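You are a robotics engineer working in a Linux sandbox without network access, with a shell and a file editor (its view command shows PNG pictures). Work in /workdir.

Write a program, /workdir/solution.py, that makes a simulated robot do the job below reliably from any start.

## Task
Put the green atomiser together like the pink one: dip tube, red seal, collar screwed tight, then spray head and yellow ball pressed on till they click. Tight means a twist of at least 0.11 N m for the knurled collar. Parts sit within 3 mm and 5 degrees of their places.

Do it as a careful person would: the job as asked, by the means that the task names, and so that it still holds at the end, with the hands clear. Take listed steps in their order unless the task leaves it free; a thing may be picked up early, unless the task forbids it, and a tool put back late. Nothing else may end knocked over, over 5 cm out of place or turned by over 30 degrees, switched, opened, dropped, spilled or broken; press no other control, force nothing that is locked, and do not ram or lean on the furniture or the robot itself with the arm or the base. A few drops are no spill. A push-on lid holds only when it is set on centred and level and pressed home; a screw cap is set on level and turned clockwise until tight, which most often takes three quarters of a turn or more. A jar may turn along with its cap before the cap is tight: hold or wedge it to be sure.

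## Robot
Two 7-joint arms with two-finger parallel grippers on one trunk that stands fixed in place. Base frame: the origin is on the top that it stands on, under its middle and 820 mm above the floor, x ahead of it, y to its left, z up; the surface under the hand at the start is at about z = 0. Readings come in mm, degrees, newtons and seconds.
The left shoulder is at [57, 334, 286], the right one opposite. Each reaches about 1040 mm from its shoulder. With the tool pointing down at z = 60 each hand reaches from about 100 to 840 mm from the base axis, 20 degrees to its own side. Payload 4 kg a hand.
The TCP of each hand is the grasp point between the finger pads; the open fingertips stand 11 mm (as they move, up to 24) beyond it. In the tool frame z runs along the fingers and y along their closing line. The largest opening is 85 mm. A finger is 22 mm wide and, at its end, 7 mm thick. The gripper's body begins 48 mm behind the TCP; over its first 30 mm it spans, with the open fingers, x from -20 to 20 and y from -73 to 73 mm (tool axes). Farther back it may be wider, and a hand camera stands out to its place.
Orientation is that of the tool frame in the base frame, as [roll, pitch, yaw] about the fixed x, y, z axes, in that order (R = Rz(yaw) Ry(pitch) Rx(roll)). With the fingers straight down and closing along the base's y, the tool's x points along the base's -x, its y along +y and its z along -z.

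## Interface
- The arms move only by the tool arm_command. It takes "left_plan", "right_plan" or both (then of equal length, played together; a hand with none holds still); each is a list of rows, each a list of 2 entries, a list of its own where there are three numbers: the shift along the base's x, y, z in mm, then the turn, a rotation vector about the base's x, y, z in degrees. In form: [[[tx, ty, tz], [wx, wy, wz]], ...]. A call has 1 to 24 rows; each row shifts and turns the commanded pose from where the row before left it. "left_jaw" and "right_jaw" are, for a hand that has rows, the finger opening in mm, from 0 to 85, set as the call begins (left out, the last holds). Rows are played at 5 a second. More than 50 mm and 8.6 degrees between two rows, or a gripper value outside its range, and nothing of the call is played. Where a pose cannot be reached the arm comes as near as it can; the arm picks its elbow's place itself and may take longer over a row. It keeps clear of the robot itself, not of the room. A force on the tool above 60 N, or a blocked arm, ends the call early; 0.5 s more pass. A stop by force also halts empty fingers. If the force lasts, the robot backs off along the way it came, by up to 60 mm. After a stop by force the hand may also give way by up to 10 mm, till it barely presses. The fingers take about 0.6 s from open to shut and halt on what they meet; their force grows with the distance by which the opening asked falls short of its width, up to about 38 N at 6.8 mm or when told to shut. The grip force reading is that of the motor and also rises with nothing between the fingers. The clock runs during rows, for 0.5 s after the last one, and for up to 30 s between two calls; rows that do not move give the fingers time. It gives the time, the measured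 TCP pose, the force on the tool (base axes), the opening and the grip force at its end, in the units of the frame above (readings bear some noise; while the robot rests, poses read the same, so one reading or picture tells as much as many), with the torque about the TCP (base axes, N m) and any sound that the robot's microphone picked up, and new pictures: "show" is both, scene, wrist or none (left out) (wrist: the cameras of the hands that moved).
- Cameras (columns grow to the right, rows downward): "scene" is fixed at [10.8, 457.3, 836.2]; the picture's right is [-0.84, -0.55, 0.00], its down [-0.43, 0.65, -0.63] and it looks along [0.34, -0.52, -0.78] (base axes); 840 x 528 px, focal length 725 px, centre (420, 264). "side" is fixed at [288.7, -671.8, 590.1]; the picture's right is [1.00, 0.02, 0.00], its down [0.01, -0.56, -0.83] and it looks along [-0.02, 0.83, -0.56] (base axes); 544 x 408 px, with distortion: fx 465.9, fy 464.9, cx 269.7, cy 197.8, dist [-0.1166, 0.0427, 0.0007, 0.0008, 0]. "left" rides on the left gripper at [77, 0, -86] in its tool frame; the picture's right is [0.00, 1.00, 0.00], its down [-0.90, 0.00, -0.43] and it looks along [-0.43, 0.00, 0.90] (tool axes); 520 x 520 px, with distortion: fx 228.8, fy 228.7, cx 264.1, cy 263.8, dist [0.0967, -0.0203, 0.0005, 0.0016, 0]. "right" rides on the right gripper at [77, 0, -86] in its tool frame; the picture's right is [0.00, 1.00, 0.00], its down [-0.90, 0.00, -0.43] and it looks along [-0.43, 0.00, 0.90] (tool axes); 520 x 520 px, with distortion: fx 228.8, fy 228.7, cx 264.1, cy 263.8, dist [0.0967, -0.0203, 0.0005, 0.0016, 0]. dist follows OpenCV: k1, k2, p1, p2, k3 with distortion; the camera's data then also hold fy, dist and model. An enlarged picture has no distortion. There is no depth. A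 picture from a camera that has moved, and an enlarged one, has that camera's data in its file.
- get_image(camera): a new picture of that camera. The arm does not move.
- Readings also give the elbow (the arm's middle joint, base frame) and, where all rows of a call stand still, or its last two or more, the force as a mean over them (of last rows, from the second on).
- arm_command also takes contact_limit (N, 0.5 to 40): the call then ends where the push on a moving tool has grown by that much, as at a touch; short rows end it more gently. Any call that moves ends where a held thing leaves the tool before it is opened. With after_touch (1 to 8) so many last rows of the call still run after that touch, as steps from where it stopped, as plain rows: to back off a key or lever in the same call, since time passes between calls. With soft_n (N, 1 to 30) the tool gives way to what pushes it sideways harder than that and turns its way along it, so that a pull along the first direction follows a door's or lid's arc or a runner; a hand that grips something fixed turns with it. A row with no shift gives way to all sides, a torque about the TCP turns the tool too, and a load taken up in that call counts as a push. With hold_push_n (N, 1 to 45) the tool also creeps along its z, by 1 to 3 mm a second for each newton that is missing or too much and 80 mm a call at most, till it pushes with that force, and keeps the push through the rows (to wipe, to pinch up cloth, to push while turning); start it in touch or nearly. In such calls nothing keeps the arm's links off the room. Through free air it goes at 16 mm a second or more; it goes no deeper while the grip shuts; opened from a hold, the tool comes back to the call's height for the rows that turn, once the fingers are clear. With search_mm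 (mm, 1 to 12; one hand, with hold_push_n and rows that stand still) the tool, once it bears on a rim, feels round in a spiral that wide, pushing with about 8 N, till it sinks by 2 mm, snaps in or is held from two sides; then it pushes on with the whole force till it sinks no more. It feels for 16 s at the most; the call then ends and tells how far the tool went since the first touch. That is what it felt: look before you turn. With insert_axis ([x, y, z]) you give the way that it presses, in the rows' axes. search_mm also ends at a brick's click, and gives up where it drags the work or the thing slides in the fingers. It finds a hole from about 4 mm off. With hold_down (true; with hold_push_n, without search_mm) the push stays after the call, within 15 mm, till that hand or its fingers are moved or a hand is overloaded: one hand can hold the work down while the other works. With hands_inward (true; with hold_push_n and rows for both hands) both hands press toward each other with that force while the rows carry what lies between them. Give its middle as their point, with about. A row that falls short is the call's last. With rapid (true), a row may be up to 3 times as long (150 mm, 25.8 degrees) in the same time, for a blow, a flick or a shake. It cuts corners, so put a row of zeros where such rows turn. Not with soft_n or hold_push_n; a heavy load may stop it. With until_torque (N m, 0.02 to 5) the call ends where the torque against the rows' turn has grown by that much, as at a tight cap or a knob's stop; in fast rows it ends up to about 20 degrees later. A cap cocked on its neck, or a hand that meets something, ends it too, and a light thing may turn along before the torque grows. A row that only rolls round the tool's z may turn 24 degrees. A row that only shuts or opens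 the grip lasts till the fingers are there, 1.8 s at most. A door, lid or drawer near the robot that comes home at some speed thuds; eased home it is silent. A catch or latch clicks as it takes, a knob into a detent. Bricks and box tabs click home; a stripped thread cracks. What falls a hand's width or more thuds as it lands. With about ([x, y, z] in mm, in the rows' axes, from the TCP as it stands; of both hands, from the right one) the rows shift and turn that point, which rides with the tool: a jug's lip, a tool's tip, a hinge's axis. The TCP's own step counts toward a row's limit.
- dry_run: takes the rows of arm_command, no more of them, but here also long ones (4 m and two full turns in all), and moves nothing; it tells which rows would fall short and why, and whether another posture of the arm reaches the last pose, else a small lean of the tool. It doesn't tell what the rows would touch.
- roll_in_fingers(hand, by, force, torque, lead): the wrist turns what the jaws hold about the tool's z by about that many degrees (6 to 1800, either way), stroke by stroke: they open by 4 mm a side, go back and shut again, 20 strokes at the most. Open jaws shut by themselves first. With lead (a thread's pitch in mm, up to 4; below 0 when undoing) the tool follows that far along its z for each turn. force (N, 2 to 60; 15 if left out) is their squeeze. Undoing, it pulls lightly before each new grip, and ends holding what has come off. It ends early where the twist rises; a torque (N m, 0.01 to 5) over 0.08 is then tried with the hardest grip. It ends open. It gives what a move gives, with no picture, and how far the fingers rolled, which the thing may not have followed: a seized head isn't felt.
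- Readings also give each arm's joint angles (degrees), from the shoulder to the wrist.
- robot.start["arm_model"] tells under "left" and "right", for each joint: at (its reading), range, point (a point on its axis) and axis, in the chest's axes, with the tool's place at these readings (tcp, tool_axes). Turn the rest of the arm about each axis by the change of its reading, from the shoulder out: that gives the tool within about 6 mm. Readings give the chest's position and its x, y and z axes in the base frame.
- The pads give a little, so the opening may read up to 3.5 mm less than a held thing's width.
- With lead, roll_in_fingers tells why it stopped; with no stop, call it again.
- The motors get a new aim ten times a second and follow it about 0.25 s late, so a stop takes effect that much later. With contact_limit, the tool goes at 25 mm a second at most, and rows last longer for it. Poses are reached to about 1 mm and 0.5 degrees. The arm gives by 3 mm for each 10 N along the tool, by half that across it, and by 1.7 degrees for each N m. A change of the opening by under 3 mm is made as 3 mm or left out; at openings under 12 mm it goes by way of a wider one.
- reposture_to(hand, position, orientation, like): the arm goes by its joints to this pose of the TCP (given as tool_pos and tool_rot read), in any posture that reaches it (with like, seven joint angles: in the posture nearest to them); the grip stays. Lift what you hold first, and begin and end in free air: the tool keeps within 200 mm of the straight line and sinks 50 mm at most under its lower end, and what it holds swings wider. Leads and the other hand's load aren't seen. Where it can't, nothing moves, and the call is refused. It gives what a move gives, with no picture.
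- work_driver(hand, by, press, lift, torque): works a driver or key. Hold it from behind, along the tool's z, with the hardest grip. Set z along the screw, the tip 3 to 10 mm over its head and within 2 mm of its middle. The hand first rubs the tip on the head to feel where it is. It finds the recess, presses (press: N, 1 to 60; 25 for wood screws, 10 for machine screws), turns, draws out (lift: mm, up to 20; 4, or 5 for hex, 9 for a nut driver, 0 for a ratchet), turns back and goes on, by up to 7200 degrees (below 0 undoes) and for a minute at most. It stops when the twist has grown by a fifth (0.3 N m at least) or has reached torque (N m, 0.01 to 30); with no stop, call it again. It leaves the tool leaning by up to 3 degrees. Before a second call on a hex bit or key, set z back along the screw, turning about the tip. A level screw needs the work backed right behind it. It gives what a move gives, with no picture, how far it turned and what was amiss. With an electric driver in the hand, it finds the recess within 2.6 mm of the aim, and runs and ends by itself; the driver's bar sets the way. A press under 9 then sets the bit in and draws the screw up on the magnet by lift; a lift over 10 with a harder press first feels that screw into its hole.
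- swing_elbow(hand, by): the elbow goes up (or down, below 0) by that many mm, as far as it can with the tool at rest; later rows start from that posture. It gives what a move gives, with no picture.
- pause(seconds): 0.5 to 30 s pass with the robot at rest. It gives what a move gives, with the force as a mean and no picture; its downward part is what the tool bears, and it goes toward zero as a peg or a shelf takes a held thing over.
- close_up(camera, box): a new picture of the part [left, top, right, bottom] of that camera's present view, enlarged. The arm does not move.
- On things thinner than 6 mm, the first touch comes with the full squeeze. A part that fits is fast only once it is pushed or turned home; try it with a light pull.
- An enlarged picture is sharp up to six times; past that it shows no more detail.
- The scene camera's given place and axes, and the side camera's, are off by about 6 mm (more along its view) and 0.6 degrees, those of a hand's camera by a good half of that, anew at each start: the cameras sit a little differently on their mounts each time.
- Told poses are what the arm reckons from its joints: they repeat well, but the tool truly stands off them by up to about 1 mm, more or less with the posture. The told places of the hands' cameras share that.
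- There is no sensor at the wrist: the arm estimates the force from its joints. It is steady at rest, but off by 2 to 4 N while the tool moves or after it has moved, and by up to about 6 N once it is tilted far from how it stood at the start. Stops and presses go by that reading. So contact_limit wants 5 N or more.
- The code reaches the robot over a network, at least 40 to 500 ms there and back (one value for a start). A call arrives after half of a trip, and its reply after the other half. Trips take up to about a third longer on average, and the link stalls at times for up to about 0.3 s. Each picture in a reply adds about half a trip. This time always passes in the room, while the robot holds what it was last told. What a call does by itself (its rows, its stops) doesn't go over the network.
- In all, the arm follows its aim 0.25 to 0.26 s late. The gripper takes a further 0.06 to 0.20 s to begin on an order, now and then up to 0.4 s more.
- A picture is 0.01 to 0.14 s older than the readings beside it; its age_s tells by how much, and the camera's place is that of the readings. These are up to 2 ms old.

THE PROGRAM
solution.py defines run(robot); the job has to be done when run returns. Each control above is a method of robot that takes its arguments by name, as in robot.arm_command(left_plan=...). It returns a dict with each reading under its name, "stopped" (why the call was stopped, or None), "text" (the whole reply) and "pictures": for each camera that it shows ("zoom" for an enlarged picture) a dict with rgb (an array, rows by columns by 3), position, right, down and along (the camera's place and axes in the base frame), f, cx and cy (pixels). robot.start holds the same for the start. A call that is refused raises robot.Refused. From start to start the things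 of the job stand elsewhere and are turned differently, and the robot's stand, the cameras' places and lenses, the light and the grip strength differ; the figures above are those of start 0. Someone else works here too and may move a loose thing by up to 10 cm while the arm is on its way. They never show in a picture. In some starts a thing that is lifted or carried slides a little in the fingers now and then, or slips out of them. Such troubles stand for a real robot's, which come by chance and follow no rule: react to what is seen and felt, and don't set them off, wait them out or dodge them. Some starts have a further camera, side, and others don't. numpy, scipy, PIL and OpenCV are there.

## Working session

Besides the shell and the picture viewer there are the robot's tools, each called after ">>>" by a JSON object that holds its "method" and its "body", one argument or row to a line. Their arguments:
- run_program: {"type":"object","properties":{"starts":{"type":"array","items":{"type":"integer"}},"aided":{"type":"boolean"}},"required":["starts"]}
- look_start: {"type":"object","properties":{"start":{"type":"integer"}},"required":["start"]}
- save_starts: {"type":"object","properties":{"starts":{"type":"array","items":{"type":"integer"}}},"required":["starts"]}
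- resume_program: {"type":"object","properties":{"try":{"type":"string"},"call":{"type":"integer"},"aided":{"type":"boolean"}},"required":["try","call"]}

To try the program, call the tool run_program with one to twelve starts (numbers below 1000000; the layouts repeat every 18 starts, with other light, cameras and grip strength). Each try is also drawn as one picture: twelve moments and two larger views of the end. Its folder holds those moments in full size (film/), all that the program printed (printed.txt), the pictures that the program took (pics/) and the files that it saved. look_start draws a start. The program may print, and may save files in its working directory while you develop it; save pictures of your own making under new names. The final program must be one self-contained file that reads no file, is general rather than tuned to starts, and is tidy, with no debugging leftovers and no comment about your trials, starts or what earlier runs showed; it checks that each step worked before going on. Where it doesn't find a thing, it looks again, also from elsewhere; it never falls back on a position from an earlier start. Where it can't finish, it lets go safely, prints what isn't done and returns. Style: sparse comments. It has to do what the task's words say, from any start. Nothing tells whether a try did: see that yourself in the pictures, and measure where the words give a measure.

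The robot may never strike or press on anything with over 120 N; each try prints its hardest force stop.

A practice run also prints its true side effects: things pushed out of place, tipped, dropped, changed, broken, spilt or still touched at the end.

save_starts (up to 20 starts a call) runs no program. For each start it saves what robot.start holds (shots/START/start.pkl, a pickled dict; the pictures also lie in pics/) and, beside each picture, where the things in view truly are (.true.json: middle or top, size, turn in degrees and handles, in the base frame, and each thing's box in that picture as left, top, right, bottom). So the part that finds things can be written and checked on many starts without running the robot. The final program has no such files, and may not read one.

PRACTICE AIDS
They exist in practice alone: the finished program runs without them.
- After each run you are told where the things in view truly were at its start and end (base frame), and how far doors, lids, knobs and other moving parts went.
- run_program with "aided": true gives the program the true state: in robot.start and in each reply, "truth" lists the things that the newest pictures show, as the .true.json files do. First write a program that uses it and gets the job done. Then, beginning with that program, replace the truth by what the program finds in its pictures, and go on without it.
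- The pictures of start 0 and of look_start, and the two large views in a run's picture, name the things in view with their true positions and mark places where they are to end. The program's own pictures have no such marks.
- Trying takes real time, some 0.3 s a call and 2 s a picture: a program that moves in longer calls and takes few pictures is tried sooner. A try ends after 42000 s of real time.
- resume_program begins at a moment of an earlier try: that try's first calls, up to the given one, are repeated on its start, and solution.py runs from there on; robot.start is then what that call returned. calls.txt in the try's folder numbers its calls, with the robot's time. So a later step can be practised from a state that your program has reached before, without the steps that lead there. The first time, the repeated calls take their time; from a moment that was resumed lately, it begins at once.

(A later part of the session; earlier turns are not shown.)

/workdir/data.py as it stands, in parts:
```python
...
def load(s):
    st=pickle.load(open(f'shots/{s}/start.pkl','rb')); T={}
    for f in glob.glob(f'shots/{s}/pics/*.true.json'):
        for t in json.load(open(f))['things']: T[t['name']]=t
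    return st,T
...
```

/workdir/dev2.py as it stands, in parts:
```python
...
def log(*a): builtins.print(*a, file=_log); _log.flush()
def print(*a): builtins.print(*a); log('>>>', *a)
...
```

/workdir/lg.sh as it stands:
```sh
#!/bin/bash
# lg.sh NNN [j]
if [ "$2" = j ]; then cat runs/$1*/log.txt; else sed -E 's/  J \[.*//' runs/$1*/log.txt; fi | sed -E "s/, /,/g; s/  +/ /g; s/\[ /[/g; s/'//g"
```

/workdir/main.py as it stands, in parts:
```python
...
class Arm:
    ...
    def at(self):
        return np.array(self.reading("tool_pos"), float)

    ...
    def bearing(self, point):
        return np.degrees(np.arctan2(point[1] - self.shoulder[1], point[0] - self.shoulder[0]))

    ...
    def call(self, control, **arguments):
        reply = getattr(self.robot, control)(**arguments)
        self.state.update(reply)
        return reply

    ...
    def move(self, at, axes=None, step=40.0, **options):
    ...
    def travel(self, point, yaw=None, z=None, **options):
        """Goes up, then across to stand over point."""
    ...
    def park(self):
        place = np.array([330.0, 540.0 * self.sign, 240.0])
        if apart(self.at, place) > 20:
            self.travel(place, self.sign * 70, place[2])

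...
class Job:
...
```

```bash
cd /workdir && sed -n 300,432p main.py
```

```text
                    pose, method="lm", max_nfev=30).x
        support = float(np.mean((np.abs(misses(pose)) < 1.2 * shape.roughness) * weight))
        return Fit(pose[:3], (frame @ turn([pose[3], pose[4], 0]))[:, 2], support)

    def standing(self, shape, guess, span, heights):
        """Fits an upright body within span of guess, at whichever of the heights suits it."""
        at = self.search(shape, guess, grid(span, 0.25 + span / 100))[1]
        if len(heights) > 1:
            at = self.refine(shape, at, z_slack=15).at
            z = min(heights, key=lambda height: abs(height - at[2]))
            at = self.eye + (at - self.eye) * (z - self.eye[2]) / (at[2] - self.eye[2])
        return self.refine(shape, at)

    def nozzle_bearing(self, head_at):
        def score(bearing):
            return self.search(NOZZLE, head_at + UP * NOZZLE_Z, STILL[None], turn(UP * bearing)[:, 0])[0]

        rough = max(range(0, 360, 3), key=score)
        near = np.arange(rough - 5, rough + 6)
        scores = np.array([score(bearing) for bearing in near])
        return float(np.average(near, weights=np.maximum(scores - scores.max() + 0.15, 0)))


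class Arm:
    def __init__(self, robot, side, state):
        self.robot, self.side, self.state = robot, side, state
        self.sign = 1 if side == "left" else -1
        self.shoulder = np.array([60.0, 335.0 * self.sign, 286.0])
        self.mount = np.zeros(6)
        self.load = self.hold = None
        self.lens = state["pictures"][side]
        self.lens_at = (self.lens["position"] - self.at) @ self.axes
        self.lens_axes = self.axes.T @ np.column_stack([self.lens[k] for k in ("right", "down", "along")])
        self.aim, self.aim_axes = self.at, self.axes

    def reading(self, name):
        return self.state[f"{self.side}_{name}"]

    @property
    def at(self):
        return np.array(self.reading("tool_pos"), float)

    @property
    def axes(self):
        return Rotation.from_euler("xyz", self.reading("tool_rot"), degrees=True).as_matrix()

    @property
    def push(self):
        return float(self.reading("force")[2])

    @property
    def gap(self):
        return float(self.reading("finger_gap"))

    @property
    def load_at(self):
        return self.at + self.axes @ self.hold.at

    @property
    def yaw(self):
        """The hand's yaw, counted on past a half turn as its last joint has gone."""
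        rough = self.bearing(self.at) - self.sign * (self.reading("joint angles")[6] - 176)
        return rough + (self.reading("tool_rot")[2] - rough) % 360 - 180

    def bearing(self, point):
        return np.degrees(np.arctan2(point[1] - self.shoulder[1], point[0] - self.shoulder[0]))

    def easy_yaw(self, point, wish=0.0):
        """The yaw nearest to wish that keeps the last joint off its stop."""
        return self.sign * max(self.sign * wish, self.sign * self.bearing(point) + 15)

    def call(self, control, **arguments):
        reply = getattr(self.robot, control)(**arguments)
        self.state.update(reply)
        return reply

    def play(self, rows, jaw=None, **options):
        """Plays (shift, spin) rows and tracks the commanded pose, which the readings only scatter around."""
        if jaw is not None:
            options[f"{self.side}_jaw"] = float(jaw)
        plan = [[np.round(shift, 3).tolist(), np.round(spin, 3).tolist()] for shift, spin in rows]
        reply = self.call("arm_command", **{f"{self.side}_plan": plan}, **options)
        for shift, spin in rows:
            self.aim, self.aim_axes = self.aim + shift, turn(spin) @ self.aim_axes
        if reply["stopped"]:
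            self.aim[2] = self.at[2]
        if reply["stopped"] or abs(self.push) < 7:
            self.resync()
        if self.load and self.gap < self.load.width - 5:
            name, self.load = self.load.name, None
            raise Retry(f"the {name} slipped out of the fingers")
        return reply

    def resync(self):
        if np.linalg.norm(self.aim - self.at) > 3.5:
            self.aim = self.at
        if np.linalg.norm(spin_between(self.aim_axes, self.axes)) > 2:
            self.aim_axes = self.axes

    def move(self, at, axes=None, step=40.0, **options):
        shift = np.asarray(at, float) - self.aim
        spin = STILL if axes is None else spin_between(self.aim_axes, axes)
        count = int(max(1, np.ceil(np.linalg.norm(shift) / step), np.ceil(np.linalg.norm(spin) / 8)))
        for done in range(0, count, 24):
            reply = self.play([(shift / count, spin / count)] * min(24, count - done), **options)
            if reply["stopped"]:
                break
        return reply

    def rise(self, by, step=20.0, **options):
        return self.move(self.aim + UP * by, step=step, **options)

    def descend(self, by, step=3.0):
        return self.rise(-by, step, contact_limit=7)

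    def set_jaw(self, opening):
        self.play([(STILL, STILL)], jaw=opening)

    def roll_to(self, yaw):
        by = yaw - self.yaw
        count = int(abs(by) // 20 + 1)
        self.play([(STILL, UP * by / count)] * count)

    def align(self, offset, goal, within):
        """Hops until the tool point at offset stands over goal; plain small shifts would be swallowed."""
        for gain in (0.7, 0.5, 0.4, 0.3, 0.3, 0.3):
            miss = (goal - self.at - self.axes @ offset) * LEVEL
            if np.linalg.norm(miss) < within:
                break
            self.play([(gain * miss + 4 * UP, STILL), (-4 * UP, STILL)])

    def ceiling(self, point):
        return min(TRAVEL_Z, np.sqrt(max(715 ** 2 - apart(point, self.shoulder) ** 2, 150 ** 2)) - 23)
```

```bash
cd /workdir && ./lg.sh 017_start15 | head -90
```

```text
#1 3s r [330.7,-539.5,239.5] y-70 F [-1,0,-1] gap 85.3 
#2 5s l {jaw: 85.0} [329.7,150.6,269.4] y0 F [-1,0,2] gap 85.3 
#4 7s l {jaw: 85.0} [329.7,-99.7,269.9] y0 F [-2,1,1] gap 85.3 
 spot v1 bottle []
 spot v2 bottle [(0.76,288,-124),(0.16,313,-124)]
#6 9s l [288.4,-124.0,214.5] y0 F [-1,0,1] gap 85.3 
 fit v3 bottle [290.01 -124.22 86.01] tool [-1.38 -0.67 128.49] lean [-0.1 0.2] sup 0.98 zs0
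#8 10s l [276.1,-121.9,190.5] y-10 F [-1,-1,3] gap 85.3 
 fit v4 bottle [288.89 -124.07 88.93] tool [-12.97 -0.14 101.57] lean [0. 0.1] sup 0.99 zs5
#10 12s l [312.7,-128.4,112.9] y-10 F [-1,1,0] gap 85.3 
 fit v5 bottle [289.01 -124.3 88.95] tool [24. 0.01 23.99] lean [0.1 0.1] sup 0.85 zs5
#12 15s l [300.9,-104.4,112.9] y60 F [-1,1,1] gap 85.3 
 fit v6 bottle [288.87 -123.92 89.32] tool [22.92 0.61 23.58] lean [-0. 0.1] sup 0.91 zs5
#14 18s l [275.7,-107.1,113.7] y130 F [-2,0,1] gap 85.3 
 fit v7 bottle [288.89 -124.1 88.8 ] tool [21.54 0.85 24.87] lean [-0.1 0.1] sup 0.99 zs5
#16 21s l [285.3,-133.1,180.9] y60 F [-1,0,-1] gap 85.3 
 fit v8 bottle [288.85 -124.3 88.76] tool [-9.56 1.63 92.12] lean [0.1 -0.2] sup 0.98 zs5
 MOUNT left [0.478,0.013,3.24,0.005,-0.201,0.037] [288.96,-124.17,86.0]
#18 22s l [285.3,-132.6,215.3] y60 F [-2,-1,1] gap 85.3 
#19 27s l [329.7,539.8,240.8] y70 F [-2,-1,0] gap 85.3 
 spot v1 bottle []
 spot v2 bottle [(0.76,288,-124),(0.16,313,-124)]
#20 31s r [287.9,-124.5,214.8] y0 F [-1,-1,1] gap 85.3 
 fit v9 bottle [289.66 -125.58 86. ] tool [-1.54 -1.31 128.81] lean [-0.1 0.1] sup 0.95 zs0
#22 33s r [276.2,-127.9,188.4] y10 F [0,0,1] gap 85.3 
 fit v10 bottle [290.31 -125.46 84.55] tool [-14.5 -0.18 103.83] lean [0.1 0.1] sup 0.97 zs5
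#24 34s r [312.0,-122.3,111.3] y10 F [0,-1,1] gap 85.3 
 fit v11 bottle [290.31 -124.86 83.77] tool [21.71 1.12 27.61] lean [0.2 0.1] sup 0.85 zs5
#26 37s r [301.7,-146.4,112.2] y-60 F [1,1,1] gap 85.3 
 fit v12 bottle [289.29 -126.1 83.91] tool [23.89 -0.69 28.21] lean [-0.2 0.1] sup 0.93 zs5
#28 41s r [274.4,-144.2,111.4] y-130 F [1,-1,0] gap 85.3 
 fit v13 bottle [288.05 -125.67 83.73] tool [22.97 -1.51 27.67] lean [0. 0.1] sup 0.94 zs5
#30 44s r [285.3,-115.9,179.4] y-60 F [-1,-1,0] gap 85.3 
 fit v14 bottle [289.44 -126.98 84.02] tool [-11.16 -2.15 95.44] lean [-0.3 0.1] sup 0.87 zs5
 MOUNT right [0.511,-0.47,-2.648,-0.323,0.374,-0.054] [288.97,-124.95,86.0]
== pick dip tube
 spot v1 dip tube [(0.89,379,83),(0.56,461,76),(0.49,427,56),(0.45,472,29)]
 spot v2 dip tube [(0.91,380,83),(0.39,351,88),(0.33,461,-305),(0.32,429,33)]
#32 45s r [285.5,-116.6,214.2] y-60 F [0,-1,0] gap 85.3 
#33 47s r [324.7,-33.4,214.4] y-35 F [0,-2,0] gap 85.3 [right hand out of reach,approached as far as the arm can: row 4 (row 4: joint 1 at its end (1 is at the shoulder); short by 19.0 mm and 5.0 degrees)] 
#34 48s r {jaw: 85.0} [325.9,-33.5,215.5] y-35 F [-1,-1,0] gap 85.3 [right hand out of reach,approached as far as the arm can: row 1 (row 1: joint 1 at its end (1 is at the shoulder); short by 37.0 mm and 7.0 degrees)] 
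#36 50s r {jaw: 85.0} [329.4,-100.2,269.9] y0 F [-1,0,1] gap 85.3 
 spot v15 dip tube [(1.02,379,80),(0.46,424,41),(0.44,447,8),(0.39,297,-182)]
 spot v16 dip tube [(0.94,379,79),(0.39,259,-269),(0.39,354,-92),(0.36,365,-27)]
#38 52s r [350.9,-28.4,248.6] y-0 F [-2,0,0] gap 85.3 [right hand out of reach,approached as far as the arm can: row 3 (row 3: joint 1 at its end (1 is at the shoulder); short by 40.0 mm and 0.0 degrees)] 
#39 55s r [329.2,-541.2,239.0] y-70 F [0,1,0] gap 85.3 
#40 59s l [423.1,42.5,216.4] y0 F [-3,0,0] gap 85.3 
 fit v17 dip tube [434.93 19.29 70. ] tool [-12.04 -22.46 146.5 ] lean [0.1 -0.3] sup 0.19 zs0
#42 61s l [445.7,9.1,215.8] y0 F [-4,1,1] gap 85.3 
 fit v18 dip tube [439.71 12.75 70. ] tool [5.47 3.92 145.81] lean [0.2 -0.1] sup 0.19 zs0
#44 64s l {jaw: 85.0} [259.2,20.0,270.7] y0 F [-2,-1,1] gap 85.3 
#46 66s l {jaw: 85.0} [378.8,-29.7,271.4] y0 F [-3,0,0] gap 85.3 
 spot v19 dip tube [(0.64,379,82),(0.55,460,71),(0.51,420,44),(0.36,441,9)]
 spot v20 dip tube [(1.13,381,81),(0.51,451,9),(0.34,354,87),(0.32,297,-198)]
#48 70s l [328.7,541.2,240.6] y70 F [-1,0,1] gap 85.3 
#49 74s r [372.6,-29.2,219.2] y-12 F [0,-1,1] gap 85.3 [right hand out of reach,approached as far as the arm can: row 14 (row 14: joint 1 at its end (1 is at the shoulder); short by 32.0 mm and 4.0 degrees] 
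#50 78s r [330.2,-539.5,239.3] y-70 F [0,1,1] gap 85.3 
#51 82s l [459.0,71.9,215.8] y0 F [-2,1,1] gap 85.3 
 fit v21 dip tube [479.39 88.39 70. ] tool [-20.5 16.61 145.77] lean [-0. -0.1] sup 0.29 zs0
#53 84s l [419.7,44.4,215.0] y0 F [-2,0,2] gap 85.3 
 fit v22 dip tube [433.92 19.75 70. ] tool [-14.05 -24.5 145.04] lean [0. -0.1] sup 0.19 zs0
#55 86s l [450.7,8.9,215.2] y0 F [-1,1,0] gap 85.3 
 fit v23 dip tube [440.74 12.56 70. ] tool [9.69 3.72 145.22] lean [0.1 -0. ] sup 0.19 zs0
>>> Stopped: the dip tube was not found. Not done: dip tube,seal,collar,spray head,ball.
#57 87s l [450.7,9.6,215.5] y0 F [-1,1,0] gap 85.3 
#58 91s l [329.9,540.7,241.0] y70 F [0,-1,0] gap 85.3 
```

```bash
cd /workdir && ./lg.sh 017_start2 | awk '/pick collar/{f=1} f' | head -40
```

```text
== pick collar
 spot v1 collar [(0.93,189,264),(0.25,305,-63),(0.18,316,47)]
 spot v2 collar [(0.64,285,-152),(0.23,414,-130),(0.22,305,-63)]
#93 131s r [305.0,14.3,216.5] y-0 F [1,-2,0] gap 33.8 
#94 134s r [189.2,264.1,214.9] y-0 F [0,0,-1] gap 33.8 
 fit v25 collar [191.91 265.67 11.2 ] tool [-3.06 1.22 203.69] lean [0.1 0.1] sup 0.91 zs15
 fit v25 collar [191.69 265.66 11.99] tool [-2.84 1.21 202.9 ] lean [0.1 0.1] sup 0.88 zs0
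#96 135s r {jaw: 44.0} [191.3,265.8,215.4] y-0 F [-1,0,-1] gap 44.1 
#97 136s r [191.4,265.9,209.6] y-0 F [1,-1,0] gap 44.1 [right hand out of reach,approached as far as the arm can: row 1 (row 1: the arm would meet the other arm; short by 32.0 mm and 0.0 degrees)] 
 fit v26 collar [191.69 265.72 11.38] tool [-0.63 -0.52 198.22] lean [0.1 0.1] sup 0.91 zs15
 fit v26 collar [191.52 265.72 11.99] tool [-0.46 -0.52 197.6 ] lean [0.1 0.1] sup 0.88 zs0
#99 137s r {cl: 7} [191.4,265.8,209.6] y-0 F [1,-1,0] gap 44.1 [right hand out of reach,approached as far as the arm can: row 1 (row 1: the arm would meet the other arm; short by 4.0 mm and 0.0 degrees)] 
#100 138s r {cl: 7} [191.4,265.8,209.6] y-0 F [1,-1,0] gap 44.1 [right hand out of reach,approached as far as the arm can: row 1 (row 1: the arm would meet the other arm; short by 5.0 mm and 0.0 degrees)] 
>>> the fingers met something beside the collar; trying again
== pick collar
#101 139s r [191.4,265.6,214.5] y-0 F [2,0,-1] gap 44.1 
#102 140s r {jaw: 85.0} [329.9,149.6,269.9] y-0 F [0,0,1] gap 85.1 
#104 143s r {jaw: 85.0} [330.1,-99.0,269.9] y0 F [0,-1,1] gap 85.1 
 spot v27 collar [(0.94,191,265),(0.26,309,-67)]
 spot v28 collar [(0.65,288,-154),(0.23,309,-63),(0.22,419,-131)]
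#106 147s r [191.1,265.1,215.1] y0 F [0,0,-2] gap 85.1 
 fit v29 collar [191.71 265.56 11.08] tool [-0.25 0.46 204.02] lean [-0.1 0. ] sup 0.90 zs15
 fit v29 collar [191.47 265.55 11.99] tool [-0.01 0.45 203.11] lean [-0.1 0. ] sup 0.87 zs0
#108 149s r {jaw: 44.0} [191.8,265.1,215.0] y0 F [1,1,-1] gap 44.5 
#109 150s r [192.0,265.5,207.6] y0 F [-1,0,0] gap 44.5 [right hand out of reach,approached as far as the arm can: row 1 (row 1: the arm would meet the other arm; short by 31.0 mm and 0.0 degrees)] 
 fit v30 collar [191.77 265.54 11.18] tool [0.57 0.04 196.42] lean [-0.1 0. ] sup 0.91 zs15
 fit v30 collar [191.55 265.54 11.99] tool [0.79 0.04 195.61] lean [-0.1 0. ] sup 0.88 zs0
#111 151s r {cl: 7} [192.0,265.7,206.8] y0 F [-1,0,0] gap 44.5 [right hand out of reach,approached as far as the arm can: row 1 (row 1: the arm would meet the other arm; short by 4.0 mm and 0.0 degrees)] 
#112 152s r {cl: 7} [192.0,265.7,206.8] y0 F [-1,0,0] gap 44.5 [right hand out of reach,approached as far as the arm can: row 1 (row 1: the arm would meet the other arm; short by 5.0 mm and 0.0 degrees)] 
>>> the fingers met something beside the collar; trying again
== pick collar
#113 153s r [190.7,266.5,215.6] y0 F [0,0,1] gap 44.5 
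#114 155s r {jaw: 85.0} [329.0,150.1,270.2] y-0 F [0,1,-1] gap 84.7 
#116 157s r {jaw: 85.0} [328.7,-100.0,269.7] y-0 F [-1,0,0] gap 84.7 
 spot v31 collar [(0.95,191,266),(0.25,309,-67),(0.21,319,46)]
 spot v32 collar [(0.65,288,-154),(0.23,309,-63),(0.22,419,-131)]
#118 161s r [190.6,266.2,214.9] y-0 F [-1,0,0] gap 84.7 
 fit v33 collar [191.57 265.49 11.19] tool [-0.62 -0.35 203.71] lean [-0.1 -0.1] sup 0.90 zs15
 fit v33 collar [191.35 265.5 11.99] tool [-0.4 -0.35 202.91] lean [-0.1 -0.1] sup 0.87 zs0
#120 163s r {jaw: 44.0} [190.4,266.3,215.0] y-0 F [0,-1,1] gap 44.8 
```

```bash
cd /workdir && ./lg.sh 017_start2 j | grep '^#' | sed -n '1,200p' | awk 'NR<=3 || (NR>=8 && NR<=12) || NR%4==0' | cut -c1-200 | head -40; ./lg.sh 017_start15 j | grep -E '^#(2[0-9]|3[0-9]|49) ' | cut -c1-260; cat runs/017_start2/calls.txt | head -5; ls runs/017_start2 runs/017_start2/film
```

```text
#1 4s r [329.7,-539.5,240.2] y-70 F [0,-1,-2] gap 85.1 J [-2,10,42,111,-8,62,158] [140,-340,699]
#2 8s l [481.2,447.4,347.3] y181 tilt-0.3,-2.6 F [-13,5,1] gap 85.1 J [-60,33,-77,79,32,89,-15] [164,528,642]
#3 17s l {jaw: 85.0} [333.1,146.5,267.5] y359 tilt0.3,2.5 F [1,1,0] gap 85.1 J [103,36,108,112,-35,80,-165] [16,81,623]
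#5 20s l [332.9,146.9,267.7] y179 tilt0.5,2.7 F [1,2,2] gap 85.1 J [49,7,19,107,-4,69,-28] [100,292,703]
#12 30s l [323.4,11.0,113.5] y-10 F [1,1,0] gap 85.1 J [38,30,-17,108,12,43,127] [227,205,651]
#14 33s l [312.6,35.0,113.4] y61 F [1,2,0] gap 85.1 J [51,26,2,114,-1,40,71] [182,189,663]
#16 36s l [286.7,33.2,113.4] y130 F [1,2,0] gap 85.1 J [68,25,21,117,-14,40,12] [135,163,665]
#18 39s l [297.0,6.5,181.4] y60 F [0,1,0] gap 85.1 J [57,21,4,106,-2,53,68] [145,209,680]
#20 40s l [296.8,6.4,214.8] y60 F [0,1,-2] gap 85.1 J [57,18,4,103,-1,59,67] [135,224,686]
#26 52s r [323.0,20.2,111.9] y10 F [-1,0,0] gap 85.1 J [49,31,-5,104,4,45,134] [207,-167,645]
#34 62s r [295.6,24.2,213.5] y-60 F [-1,-1,-1] gap 85.1 J [69,21,18,99,-8,61,71] [121,-187,677]
#40 69s r [309.5,241.3,131.1] y-0 F [0,-2,1] gap 25.5 J [67,51,3,59,-2,70,115] [191,-29,549]
#44 76s r [309.8,240.7,213.6] y-0 F [1,-1,-1] gap 11.8 J [67,48,3,51,-2,82,115] [185,-45,569]
#50 82s r [303.8,14.7,175.9] y-0 F [0,-1,-1] gap 11.8 J [57,24,3,103,-2,54,127] [157,-192,671]
#54 91s r [304.8,13.8,150.2] y-0 F [0,0,0] gap 26.2 J [55,26,1,105,-1,49,126] [169,-182,665]
#60 98s r [268.7,309.6,62.3] y-0 F [0,0,1] gap 33.4 J [72,63,2,46,-2,71,109] [179,26,475]
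#65 103s r {jaw: 0.0} [269.6,308.9,48.3] y-0 F [-1,0,0] gap 18.6 J [72,64,1,47,-2,69,109] [181,28,470]
#70 110s r [305.3,16.1,151.4] y-0 F [1,-1,0] gap 18.6 J [56,26,2,104,-1,50,127] [168,-181,664]
#75 114s r [305.2,15.2,143.9] y-0 F [0,1,0] gap 18.6 J [55,27,1,105,-1,48,126] [172,-178,662]
#79 119s r [305.6,14.8,125.9] y-0 F [1,-1,9] gap 18.6 J [55,28,1,106,-1,45,126] [179,-170,657]
#83 122s r [305.9,15.5,120.2] y-0 F [0,-1,13] gap 18.6 J [55,29,1,107,-1,44,126] [181,-168,655]
#87 125s r [305.7,15.5,113.2] y-0 F [2,-2,11] gap 18.6 J [55,29,1,108,-1,43,126] [184,-164,652]
#91 129s r [305.2,14.6,149.3] y-0 F [0,0,-1] gap 33.8 J [54,26,0,105,0,49,126] [172,-184,664]
#97 136s r [191.4,265.9,209.6] y-0 F [1,-1,0] gap 44.1 [right hand out of reach,approached as far as the arm can: row 1 (row 1: the arm would meet the other arm; short by 32.0 mm and 0.0 degrees)] J [
#102 140s r {jaw: 85.0} [329.9,149.6,269.9] y-0 F [0,0,1] gap 85.1 J [60,35,-1,65,0,80,119] [186,-125,631]
#109 150s r [192.0,265.5,207.6] y0 F [-1,0,0] gap 44.5 [right hand out of reach,approached as far as the arm can: row 1 (row 1: the arm would meet the other arm; short by 31.0 mm and 0.0 degrees)] J [
#114 155s r {jaw: 85.0} [329.0,150.1,270.2] y-0 F [0,1,-1] gap 84.7 J [59,35,-3,65,2,80,118] [188,-126,631]
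#121 164s r [190.3,266.2,212.3] y-0 F [-1,-1,0] gap 44.8 [right hand out of reach,approached as far as the arm can: row 1 (row 1: the arm would meet the other arm; short by 36.0 mm and 0.0 degrees)] J
#126 168s r [191.6,265.2,215.3] y-0 F [1,-1,0] gap 44.8 J [75,46,-5,54,4,80,100] [141,-40,580]
#133 178s r {jaw: 44.0} [192.3,265.5,215.4] y-0 F [-1,-2,1] gap 44.8 J [74,46,-8,54,6,80,99] [149,-41,578]
#138 183s r [191.9,265.1,214.4] y-0 F [1,0,1] gap 44.8 J [74,46,-9,54,6,80,99] [149,-41,579]
#20 31s r [287.9,-124.5,214.8] y0 F [-1,-1,1] gap 85.3 J [154,-22,96,120,26,60,109] [202,-386,678]
#22 33s r [276.2,-127.9,188.4] y10 F [0,0,1] gap 85.3 J [157,-25,97,124,31,56,112] [226,-388,668]
#24 34s r [312.0,-122.3,111.3] y10 F [0,-1,1] gap 85.3 J [170,-36,115,126,46,47,105] [299,-356,631]
#26 37s r [301.7,-146.4,112.2] y-60 F [1,1,1] gap 85.3 J [170,-29,121,130,39,41,43] [258,-350,657]
#28 41s r [274.4,-144.2,111.4] y-130 F [1,-1,0] gap 85.3 J [172,-27,120,134,39,39,-31] [246,-342,663]
#30 44s r [285.3,-115.9,179.4] y-60 F [-1,-1,0] gap 85.3 J [162,-38,90,123,43,64,27] [304,-399,622]
#32 45s r [285.5,-116.6,214.2] y-60 F [0,-1,0] gap 85.3 J [158,-36,85,119,39,70,30] [287,-411,631]
#33 47s r [324.7,-33.4,214.4] y-35 F [0,-2,0] gap 85.3 [right hand out of reach,approached as far as the arm can: row 4 (row 4: joint 1 at its end (1 is at the shoulder); short by 19.0 mm and 5.0 degrees)] J [176,-47,91,105,48,79,48] [362,-340,579]
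#34 48s r {jaw: 85.0} [325.9,-33.5,215.5] y-35 F [-1,-1,0] gap 85.3 [right hand out of reach,approached as far as the arm can: row 1 (row 1: joint 1 at its end (1 is at the shoulder); short by 37.0 mm and 7.0 degrees)] J [175,-46,91,105,48,79,48] [361,-343,580
#36 50s r {jaw: 85.0} [329.4,-100.2,269.9] y0 F [-1,0,1] gap 85.3 J [164,-50,73,105,47,93,84] [371,-411,558]
#38 52s r [350.9,-28.4,248.6] y-0 F [-2,0,0] gap 85.3 [right hand out of reach,approached as far as the arm can: row 3 (row 3: joint 1 at its end (1 is at the shoulder); short by 40.0 mm and 0.0 degrees)] J [175,-47,89,97,47,86,88] [365,-344,575]
#39 55s r [329.2,-541.2,239.0] y-70 F [0,1,0] gap 85.3 J [87,-58,69,111,52,95,84] [48,-684,514]
#49 74s r [372.6,-29.2,219.2] y-12 F [0,-1,1] gap 85.3 [right hand out of reach,approached as far as the arm can: row 14 (row 14: joint 1 at its end (1 is at the shoulder); short by 32.0 mm and 4.0 degrees] J [175,-51,91,98,51,84,76] [383,-345,556]
1 4.4 s arm_command
2 7.5 s arm_command
3 17.1 s arm_command
4 17.2 s close_up
5 20.5 s arm_command
runs/017_start2:
calls.txt
film
film.png
fit001.jpg
fit002.jpg
fit003.jpg
fit004.jpg
fit005.jpg
fit006.jpg
fit007.jpg
fit008.jpg
fit009.jpg
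fit010.jpg
fit011.jpg
fit012.jpg
fit013.jpg
fit014.jpg
fit015.jpg
fit016.jpg
fit017.jpg
fit018.jpg
fit019.jpg
fit020.jpg
fit021.jpg
fit022.jpg
fit023.jpg
fit024.jpg
fit025.jpg
fit026.jpg
fit027.jpg
fit028.jpg
fit029.jpg
fit030.jpg
fit031.jpg
fit032.jpg
fit033.jpg
fit034.jpg
fit035.jpg
fit036.jpg
fit037.jpg
fit038.jpg
log.txt
pics
printed.txt
solution.py
view001.pkl
view002.pkl
view003.pkl
view004.pkl
view005.pkl
view006.pkl
view007.pkl
view008.pkl
view009.pkl
view010.pkl
view011.pkl
view012.pkl
view013.pkl
view014.pkl
view015.pkl
view016.pkl
view017.pkl
view018.pkl
view019.pkl
view020.pkl
view021.pkl
view022.pkl
view023.pkl
view024.pkl
view025.pkl
view026.pkl
view027.pkl
view028.pkl
view029.pkl
view030.pkl
view031.pkl
view032.pkl
view033.pkl
view034.pkl
view035.pkl
view036.pkl
view037.pkl
view038.pkl

runs/017_start2/film:
00_0s.png
01_26s.png
02_39s.png
03_54s.png
04_65s.png
05_82s.png
06_95s.png
07_112s.png
08_124s.png
09_149s.png
10_166s.png
11_188s.png
```

```bash
cd /workdir && cat data.py && python3 - <<'E'
import pickle,numpy as np
d=pickle.load(open('shots/0/start.pkl','rb'))
print(d.keys())
import json
print(json.dumps(d['arm_model'],default=lambda x:np.asarray(x).tolist())[:3500])
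E
```

```text
import pickle, json, glob, numpy as np, cv2
N={'tube':'dip tube','seal':'neck seal','collar':'knurled collar','head':'spray head','ball':'squeeze ball','bottle':'green atomiser bottle','pink':'finished pink atomiser'}
def load(s):
    st=pickle.load(open(f'shots/{s}/start.pkl','rb')); T={}
    for f in glob.glob(f'shots/{s}/pics/*.true.json'):
        for t in json.load(open(f))['things']: T[t['name']]=t
    return st,T
def undist(p):
    K=np.array([[p['f'],0,p['cx']-.5],[0,p.get('fy',p['f']),p['cy']-.5],[0,0,1]]); K2=K.copy(); K2[1,1]=p['f']
    q=dict(p); q['rgb']=cv2.undistort(p['rgb'],K,np.array(p['dist']),None,K2); return q
REL={'bottle':(0,0,49),'tube':(55,220,56),'seal':(30,295,26),'collar':(-55,270,21),'head':(-10,-85,26),'ball':(-55,-160,36),'pink':(50,-155,92)}
def places(T):
    ks=[k for k,n in N.items() if n in T]
    A=np.array([REL[k][:2] for k in ks],float); B=np.array([T[N[k]]['centre'][:2] for k in ks])
    a=(A-A.mean(0))@[1,1j]; b=(B-B.mean(0))@[1,1j]; r=np.sum(b*a.conj()); r/=abs(r)
    o=B.mean(0)@[1,1j]-r*(A.mean(0)@[1,1j])
    P={k:np.array([(o+r*complex(*v[:2])).real,(o+r*complex(*v[:2])).imag,v[2]]) for k,v in REL.items()}
    return P,np.degrees(np.angle(r)),max(np.hypot(*(P[k][:2]-T[N[k]]['centre'][:2])) for k in ks)
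dict_keys(['stopped', 'text', 't', 'left_tool_pos', 'left_tool_rot', 'left_force', 'left_ft_torque', 'left_finger_gap', 'left_grip_force', 'left_joint angles', 'left_elbow', 'right_tool_pos', 'right_tool_rot', 'right_force', 'right_ft_torque', 'right_finger_gap', 'right_grip_force', 'right_joint angles', 'right_elbow', 'chest position', 'chest axes', 'pictures', 'arm_model'])
{"left": {"at": [-36.76, 35.21, -76.59, 89.34, 34.42, 82.82, 138.09], "range": [[-175.0, 175.0], [-126.0, 126.0], [-175.0, 175.0], [2.0, 145.0], [-175.0, 175.0], [-117.0, 117.0], [-175.0, 175.0]], "point": [[60.0, 330.0, -128.3], [56.8, 334.3, 0.0], [150.1, 412.0, 171.9], [244.2, 480.4, 347.4], [395.0, 338.2, 325.1], [473.2, 267.9, 311.9], [473.2, 267.7, 144.4]], "axis": [[0.0, 0.0, -1.0], [-0.5984, 0.8012, 0.0], [0.4619, 0.345, 0.8171], [0.498, 0.6614, -0.5609], [0.7391, -0.662, -0.1243], [0.6672, 0.7449, -0.0001], [0.0004, -0.0005, -1.0]], "slides": [false, false, false, false, false, false, false], "tcp": [473.2, 267.7, 2.4], "tool_axes": [[-1.0, -0.0011, -0.0004], [-0.0011, 1.0, -0.0005], [0.0004, -0.0005, -1.0]]}, "right": {"at": [-2.77, 16.64, -34.75, 90.85, 9.71, 75.57, 146.7], "range": [[-175.0, 175.0], [-126.0, 126.0], [-175.0, 175.0], [2.0, 145.0], [-175.0, 175.0], [-117.0, 117.0], [-175.0, 175.0]], "point": [[60.0, -330.0, -128.3], [59.7, -335.4, 0.0], [119.6, -344.6, 201.6], [176.5, -342.2, 404.2], [342.0, -226.0, 353.3], [427.7, -169.5, 326.9], [427.6, -169.4, 159.4]], "axis": [[0.0, 0.0, 1.0], [0.0483, 0.9988, 0.0], [-0.286, 0.0138, -0.9581], [-0.5059, 0.847, 0.1632], [-0.8095, -0.5315, 0.2494], [-0.5489, 0.8359, -0.0002], [0.0, 0.0002, 1.0]], "slides": [false, false, false, false, false, false, false], "tcp": [427.6, -169.4, 17.4], "tool_axes": [[-1.0, 0.0001, 0.0], [0.0001, 1.0, -0.0002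], [0.0, -0.0002, -1.0]]}}
```

```bash
cd /workdir && python3 - <<'E'
import pickle,numpy as np
for s in range(38):
    d=pickle.load(open(f'shots/{s}/start.pkl','rb'))
    print(s,*[ (h[0],[round(x) for x in d[h+'_tool_pos']],round(d[h+'_tool_rot'][2]),[round(x) for x in d[h+'_joint angles']]) for h in ('left','right')], np.round(d['chest position']))
E
./lg.sh 017_start2 j | head -8; ./lg.sh 017_start15 j | head -3;  ./lg.sh 017_start8 j | head -3
```

```text
0 ('l', [473, 268, 288], -180, [-37, 35, -77, 89, 34, 83, 138]) ('r', [428, -170, 303], -180, [-3, 17, -35, 91, 10, 76, 147]) [ -0.  -0. 286.]
1 ('l', [418, 348, 297], 180, [115, -36, 82, 101, 36, 85, 142]) ('r', [373, -50, 373], 180, [40, 15, -2, 77, 0, 88, 138]) [  0.  -0. 286.]
2 ('l', [485, 443, 346], 180, [15, 20, 44, 79, -14, 86, -151]) ('r', [376, 10, 334], 180, [48, 21, 1, 75, 0, 84, 133]) [ -0.  -0. 286.]
3 ('l', [477, 261, 288], 180, [-36, 46, -91, 88, 46, 92, 127]) ('r', [366, -88, 347], 180, [24, 12, -17, 87, 4, 82, 138]) [ -0.   0. 286.]
4 ('l', [329, 182, 377], 180, [30, -1, 2, 94, 0, 86, 152]) ('r', [452, -85, 319], -180, [18, 23, -22, 77, 8, 81, 141]) [ -0.  -0. 286.]
5 ('l', [445, 312, 300], -180, [-127, -47, -75, 94, -46, 98, -130]) ('r', [364, -90, 333], -180, [26, 12, -15, 89, 3, 80, 139]) [ -0.  -0. 286.]
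6 ('l', [416, 350, 352], -180, [114, -35, 78, 93, 34, 94, 143]) ('r', [375, -31, 321], -180, [40, 18, -5, 83, 2, 80, 135]) [  0.   0. 286.]
7 ('l', [434, 150, 305], 180, [2, 18, -33, 88, 10, 77, 145]) ('r', [350, -136, 375], -180, [15, 6, -21, 88, 2, 86, 144]) [ -0.  -0. 286.]
8 ('l', [410, 208, 359], 180, [-5, 10, -29, 88, 5, 84, 156]) ('r', [364, -96, 368], -180, [22, 10, -18, 84, 3, 86, 139]) [  0.   0. 286.]
9 ('l', [401, 367, 328], -180, [110, -38, 75, 99, 36, 92, 142]) ('r', [374, -26, 318], -180, [40, 18, -6, 83, 2, 79, 135]) [  0.  -0. 286.]
10 ('l', [479, 256, 288], 180, [-34, 35, -75, 88, 34, 83, 138]) ('r', [443, -121, 308], -180, [0, 23, -42, 84, 16, 79, 137]) [  0.   0. 286.]
11 ('l', [472, 413, 279], 180, [32, 25, 64, 93, -23, 76, -145]) ('r', [375, -36, 298], 180, [38, 18, -6, 87, 2, 75, 135]) [ -0.   0. 286.]
12 ('l', [416, 196, 376], -180, [-27, 20, -68, 82, 18, 90, 140]) ('r', [479, -256, 310], 180, [-32, 31, -69, 85, 28, 84, 143]) [  0.  -0. 286.]
13 ('l', [452, 302, 281], -180, [-30, 19, -45, 95, 14, 72, 162]) ('r', [374, -37, 287], 180, [37, 18, -8, 89, 2, 73, 135]) [ -0.  -0. 286.]
14 ('l', [427, 170, 374], 180, [0, 14, -31, 80, 7, 88, 150]) ('r', [446, -112, 284], -180, [11, 22, -27, 86, 10, 74, 141]) [  0.   0. 286.]
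15 ('l', [452, 86, 298], 180, [13, 24, -29, 80, 12, 78, 138]) ('r', [392, -241, 368], 180, [126, -25, 82, 93, 25, 91, 136]) [  0.   0. 286.]
16 ('l', [458, 294, 319], -180, [132, -45, 79, 92, 44, 96, 129]) ('r', [375, -32, 319], -180, [39, 18, -6, 83, 2, 79, 135]) [ -0.  -0. 286.]
17 ('l', [424, 176, 344], 180, [-3, 14, -34, 86, 8, 82, 149]) ('r', [426, -173, 371], 180, [-13, 17, -50, 80, 13, 88, 144]) [ -0.  -0. 286.]
18 ('l', [432, 156, 289], -180, [-2, 19, -36, 91, 12, 74, 144]) ('r', [426, -173, 290], -180, [-7, 18, -40, 93, 12, 74, 145]) [ -0.   0. 286.]
19 ('l', [446, 311, 334], -180, [-48, 38, -93, 88, 38, 93, 137]) ('r', [372, -59, 321], -180, [33, 15, -11, 87, 3, 78, 136]) [ -0.  -0. 286.]
20 ('l', [473, 429, 330], -180, [14, 17, 38, 85, -11, 82, -156]) ('r', [376, 3, 298], -180, [46, 21, 0, 82, 0, 77, 134]) [ -0.   0. 286.]
21 ('l', [409, 210, 374], 180, [-36, 25, -84, 85, 25, 92, 134]) ('r', [436, -145, 276], 180, [-2, 22, -40, 91, 14, 73, 140]) [ -0.   0. 286.]
22 ('l', [429, 334, 290], -180, [119, -32, 90, 101, 32, 81, 145]) ('r', [442, -125, 296], 180, [-1, 23, -43, 86, 16, 77, 137]) [ -0.   0. 286.]
23 ('l', [421, 345, 354], 180, [118, -38, 75, 92, 37, 97, 140]) ('r', [373, -52, 304], 180, [34, 16, -10, 88, 3, 76, 136]) [  0.   0. 286.]
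24 ('l', [418, 347, 300], 180, [116, -39, 80, 101, 38, 88, 139]) ('r', [362, -102, 345], 180, [19, 10, -22, 89, 4, 82, 139]) [  0.  -0. 286.]
25 ('l', [431, 160, 291], 180, [-4, 19, -40, 91, 12, 74, 143]) ('r', [401, -226, 313], -180, [-41, 27, -85, 96, 28, 82, 132]) [  0.  -0. 286.]
26 ('l', [437, 323, 328], -180, [-52, 38, -94, 91, 38, 92, 138]) ('r', [366, -86, 349], 180, [26, 12, -16, 86, 3, 83, 138]) [ -0.   0. 286.]
27 ('l', [464, 391, 370], -180, [27, 16, 48, 81, -11, 88, -159]) ('r', [376, -15, 338], 180, [46, 18, 2, 78, 0, 83, 136]) [  0.  -0. 286.]
28 ('l', [482, 250, 338], -180, [-27, 27, -61, 80, 24, 87, 148]) ('r', [356, -122, 376], -180, [15, 8, -23, 86, 3, 87, 142]) [  0.   0. 286.]
29 ('l', [453, 301, 370], -180, [-44, 26, -76, 81, 25, 92, 151]) ('r', [455, -66, 370], 180, [25, 23, -14, 66, 5, 91, 142]) [ -0.   0. 286.]
30 ('l', [427, 170, 319], 180, [2, 15, -28, 89, 7, 78, 150]) ('r', [470, -272, 325], -180, [-37, 31, -74, 85, 29, 86, 144]) [  0.  -0. 286.]
31 ('l', [423, 342, 334], -180, [119, -41, 75, 95, 40, 96, 136]) ('r', [451, -91, 303], -180, [12, 24, -30, 80, 12, 79, 138]) [ -0.   0. 286.]
32 ('l', [466, 280, 351], -180, [-40, 34, -83, 82, 34, 93, 140]) ('r', [364, -97, 358], 180, [20, 11, -21, 86, 4, 84, 138]) [ -0.  -0. 286.]
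33 ('l', [367, 83, 332], -180, [26, 12, -16, 88, 3, 80, 138]) ('r', [397, -232, 346], 180, [-34, 12, -61, 92, 11, 82, 152]) [ -0.  -0. 286.]
34 ('l', [444, 382, 273], -180, [22, 14, 38, 99, -10, 70, -162]) ('r', [362, -100, 370], -180, [20, 10, -20, 84, 4, 86, 139]) [  0.  -0. 286.]
35 ('l', [423, 180, 369], -180, [-3, 13, -32, 82, 7, 87, 150]) ('r', [411, -207, 295], 180, [-25, 18, -57, 97, 16, 74, 144]) [  0.   0. 286.]
36 ('l', [414, 200, 359], -180, [-31, 22, -74, 86, 21, 88, 137]) ('r', [416, -196, 325], -180, [-23, 18, -58, 91, 15, 80, 144]) [ -0.  -0. 286.]
37 ('l', [432, 331, 380], -180, [121, -34, 80, 86, 34, 99, 142]) ('r', [373, -38, 355], -180, [43, 16, 0, 79, 0, 85, 137]) [ -0.   0. 286.]
#1 4s r [329.7,-539.5,240.2] y-70 F [0,-1,-2] gap 85.1 J [-2,10,42,111,-8,62,158] [140,-340,699]
#2 8s l [481.2,447.4,347.3] y181 tilt-0.3,-2.6 F [-13,5,1] gap 85.1 J [-60,33,-77,79,32,89,-15] [164,528,642]
#3 17s l {jaw: 85.0} [333.1,146.5,267.5] y359 tilt0.3,2.5 F [1,1,0] gap 85.1 J [103,36,108,112,-35,80,-165] [16,81,623]
#5 20s l [332.9,146.9,267.7] y179 tilt0.5,2.7 F [1,2,2] gap 85.1 J [49,7,19,107,-4,69,-28] [100,292,703]
#6 26s l {jaw: 85.0} [330.4,-99.3,270.0] y0 F [1,1,0] gap 85.1 J [48,30,-17,74,9,77,115] [205,179,651]
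 spot v1 bottle [(0.72,302,18),(0.17,295,-6)]
 spot v2 bottle [(0.67,301,13),(0.2,291,-10),(0.16,276,10)]
#8 28s l [302.6,19.2,214.9] y0 F [0,0,-1] gap 85.1 J [38,19,-19,103,7,59,120] [168,254,685]
#1 3s r [330.7,-539.5,239.5] y-70 F [-1,0,-1] gap 85.3 J [80,-31,92,111,33,71,110] [33,-541,649]
#2 5s l {jaw: 85.0} [329.7,150.6,269.4] y0 F [-1,0,2] gap 85.3 J [5,7,-31,108,4,66,142] [105,332,704]
#4 7s l {jaw: 85.0} [329.7,-99.7,269.9] y0 F [-2,1,1] gap 85.3 J [39,33,-34,74,18,78,108] [240,194,641]
#1 3s r [329.0,-541.5,240.7] y-70 F [-2,0,0] gap 85.3 J [-21,9,20,110,-4,62,153] [122,-361,701]
#2 4s l {jaw: 85.0} [329.5,150.2,269.5] y0 F [-2,-1,2] gap 85.3 J [3,7,-34,108,4,66,142] [108,334,704]
#4 7s l {jaw: 85.0} [329.8,-100.6,270.1] y0 F [-1,0,2] gap 85.3 J [38,33,-36,74,19,79,107] [244,195,640]
```

View /workdir/runs/017_start2/film.png

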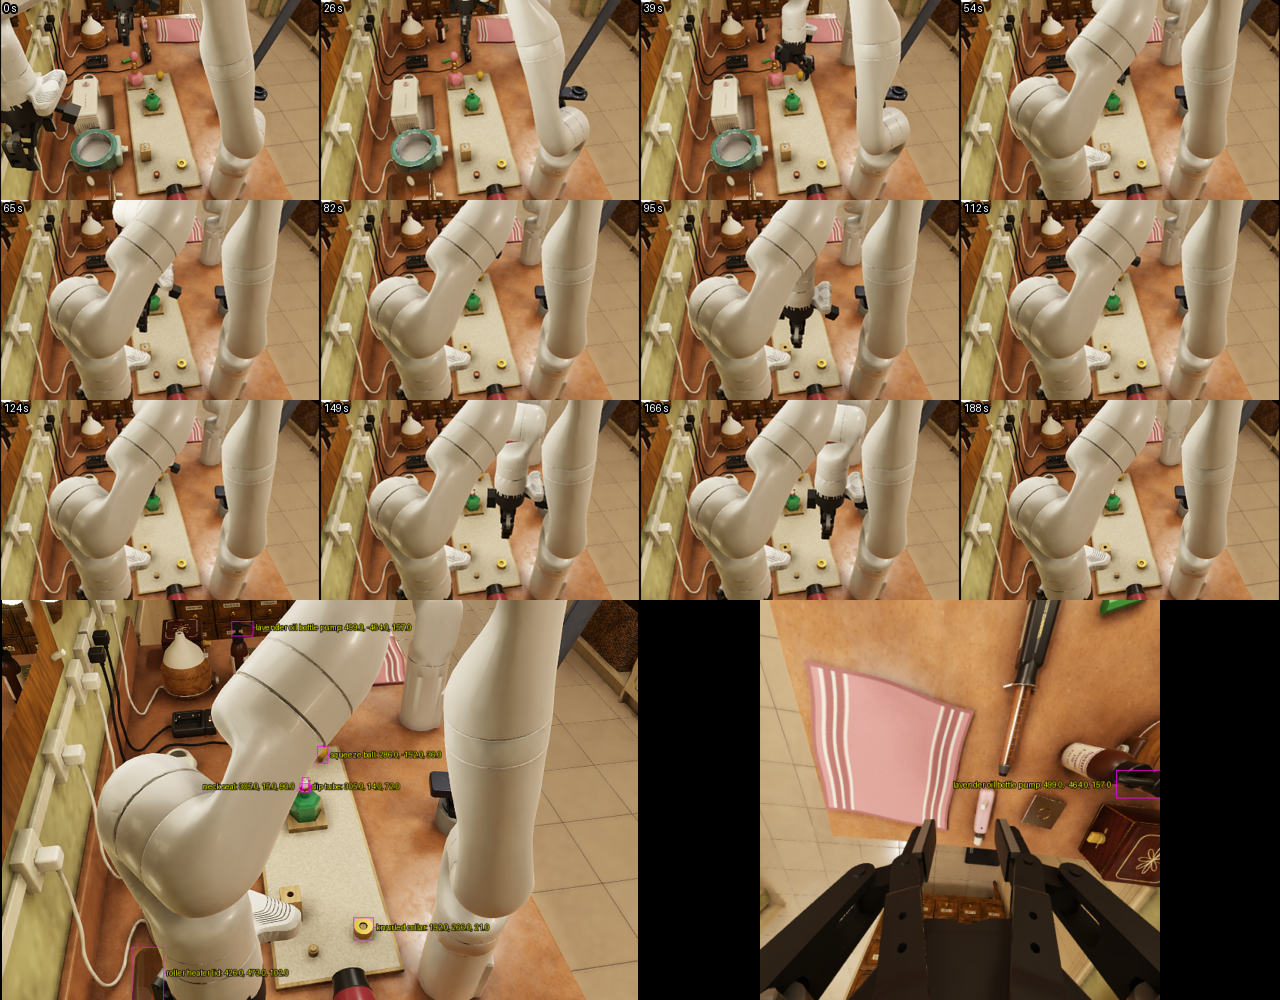

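```bash
cd /workdir && cat > exp20.py <<'E'

def run(robot):
    job = Job(robot)
    L, R = job.arms
    def like(arm, p, yaw):
        b = arm.bearing(p)
        return [-arm.sign*b, 20, 0, 100, 0, 60, 180 + arm.sign*(b - yaw)]
    def rep(arm, p, yaw):
        try:
            o = arm.call('reposture_to', hand=arm.side, position=list(map(float,p)), orientation=[180.0, 0.0, float((yaw + 360) % 360 - 180)], like=like(arm, p, yaw))
        except robot.Refused as e:
            log('REFUSED', e)
        arm.aim, arm.aim_axes = arm.at, arm.axes
    for arm in (R, L):
        arm.move([330, arm.at[1], max(arm.at[2], 290)])
        rep(arm, np.array([330., 540*arm.sign, 270]), 70*arm.sign)
    R.travel((192, 266), 0, jaw=44)
    for yaw in (0, 15, 30, 45, 60, -30, -60, -90):
        o = robot.dry_run(right_plan=[[[0,0,0],[0,0,yaw]], [[0,0,-180],[0,0,0]]])
        log(yaw, {k: v for k, v in o.items() if k != 'pictures'})
    R.park()
    L.travel((192, 266), 0, jaw=44)
    for yaw in (0, 30, 60, 90, 150):
        o = robot.dry_run(left_plan=[[[0,0,0],[0,0,yaw]], [[0,0,-180],[0,0,0]]])
        log(yaw, o['text'])
E
cat main.py dev2.py exp20.py > solution.py
```

```text
(no output)
```

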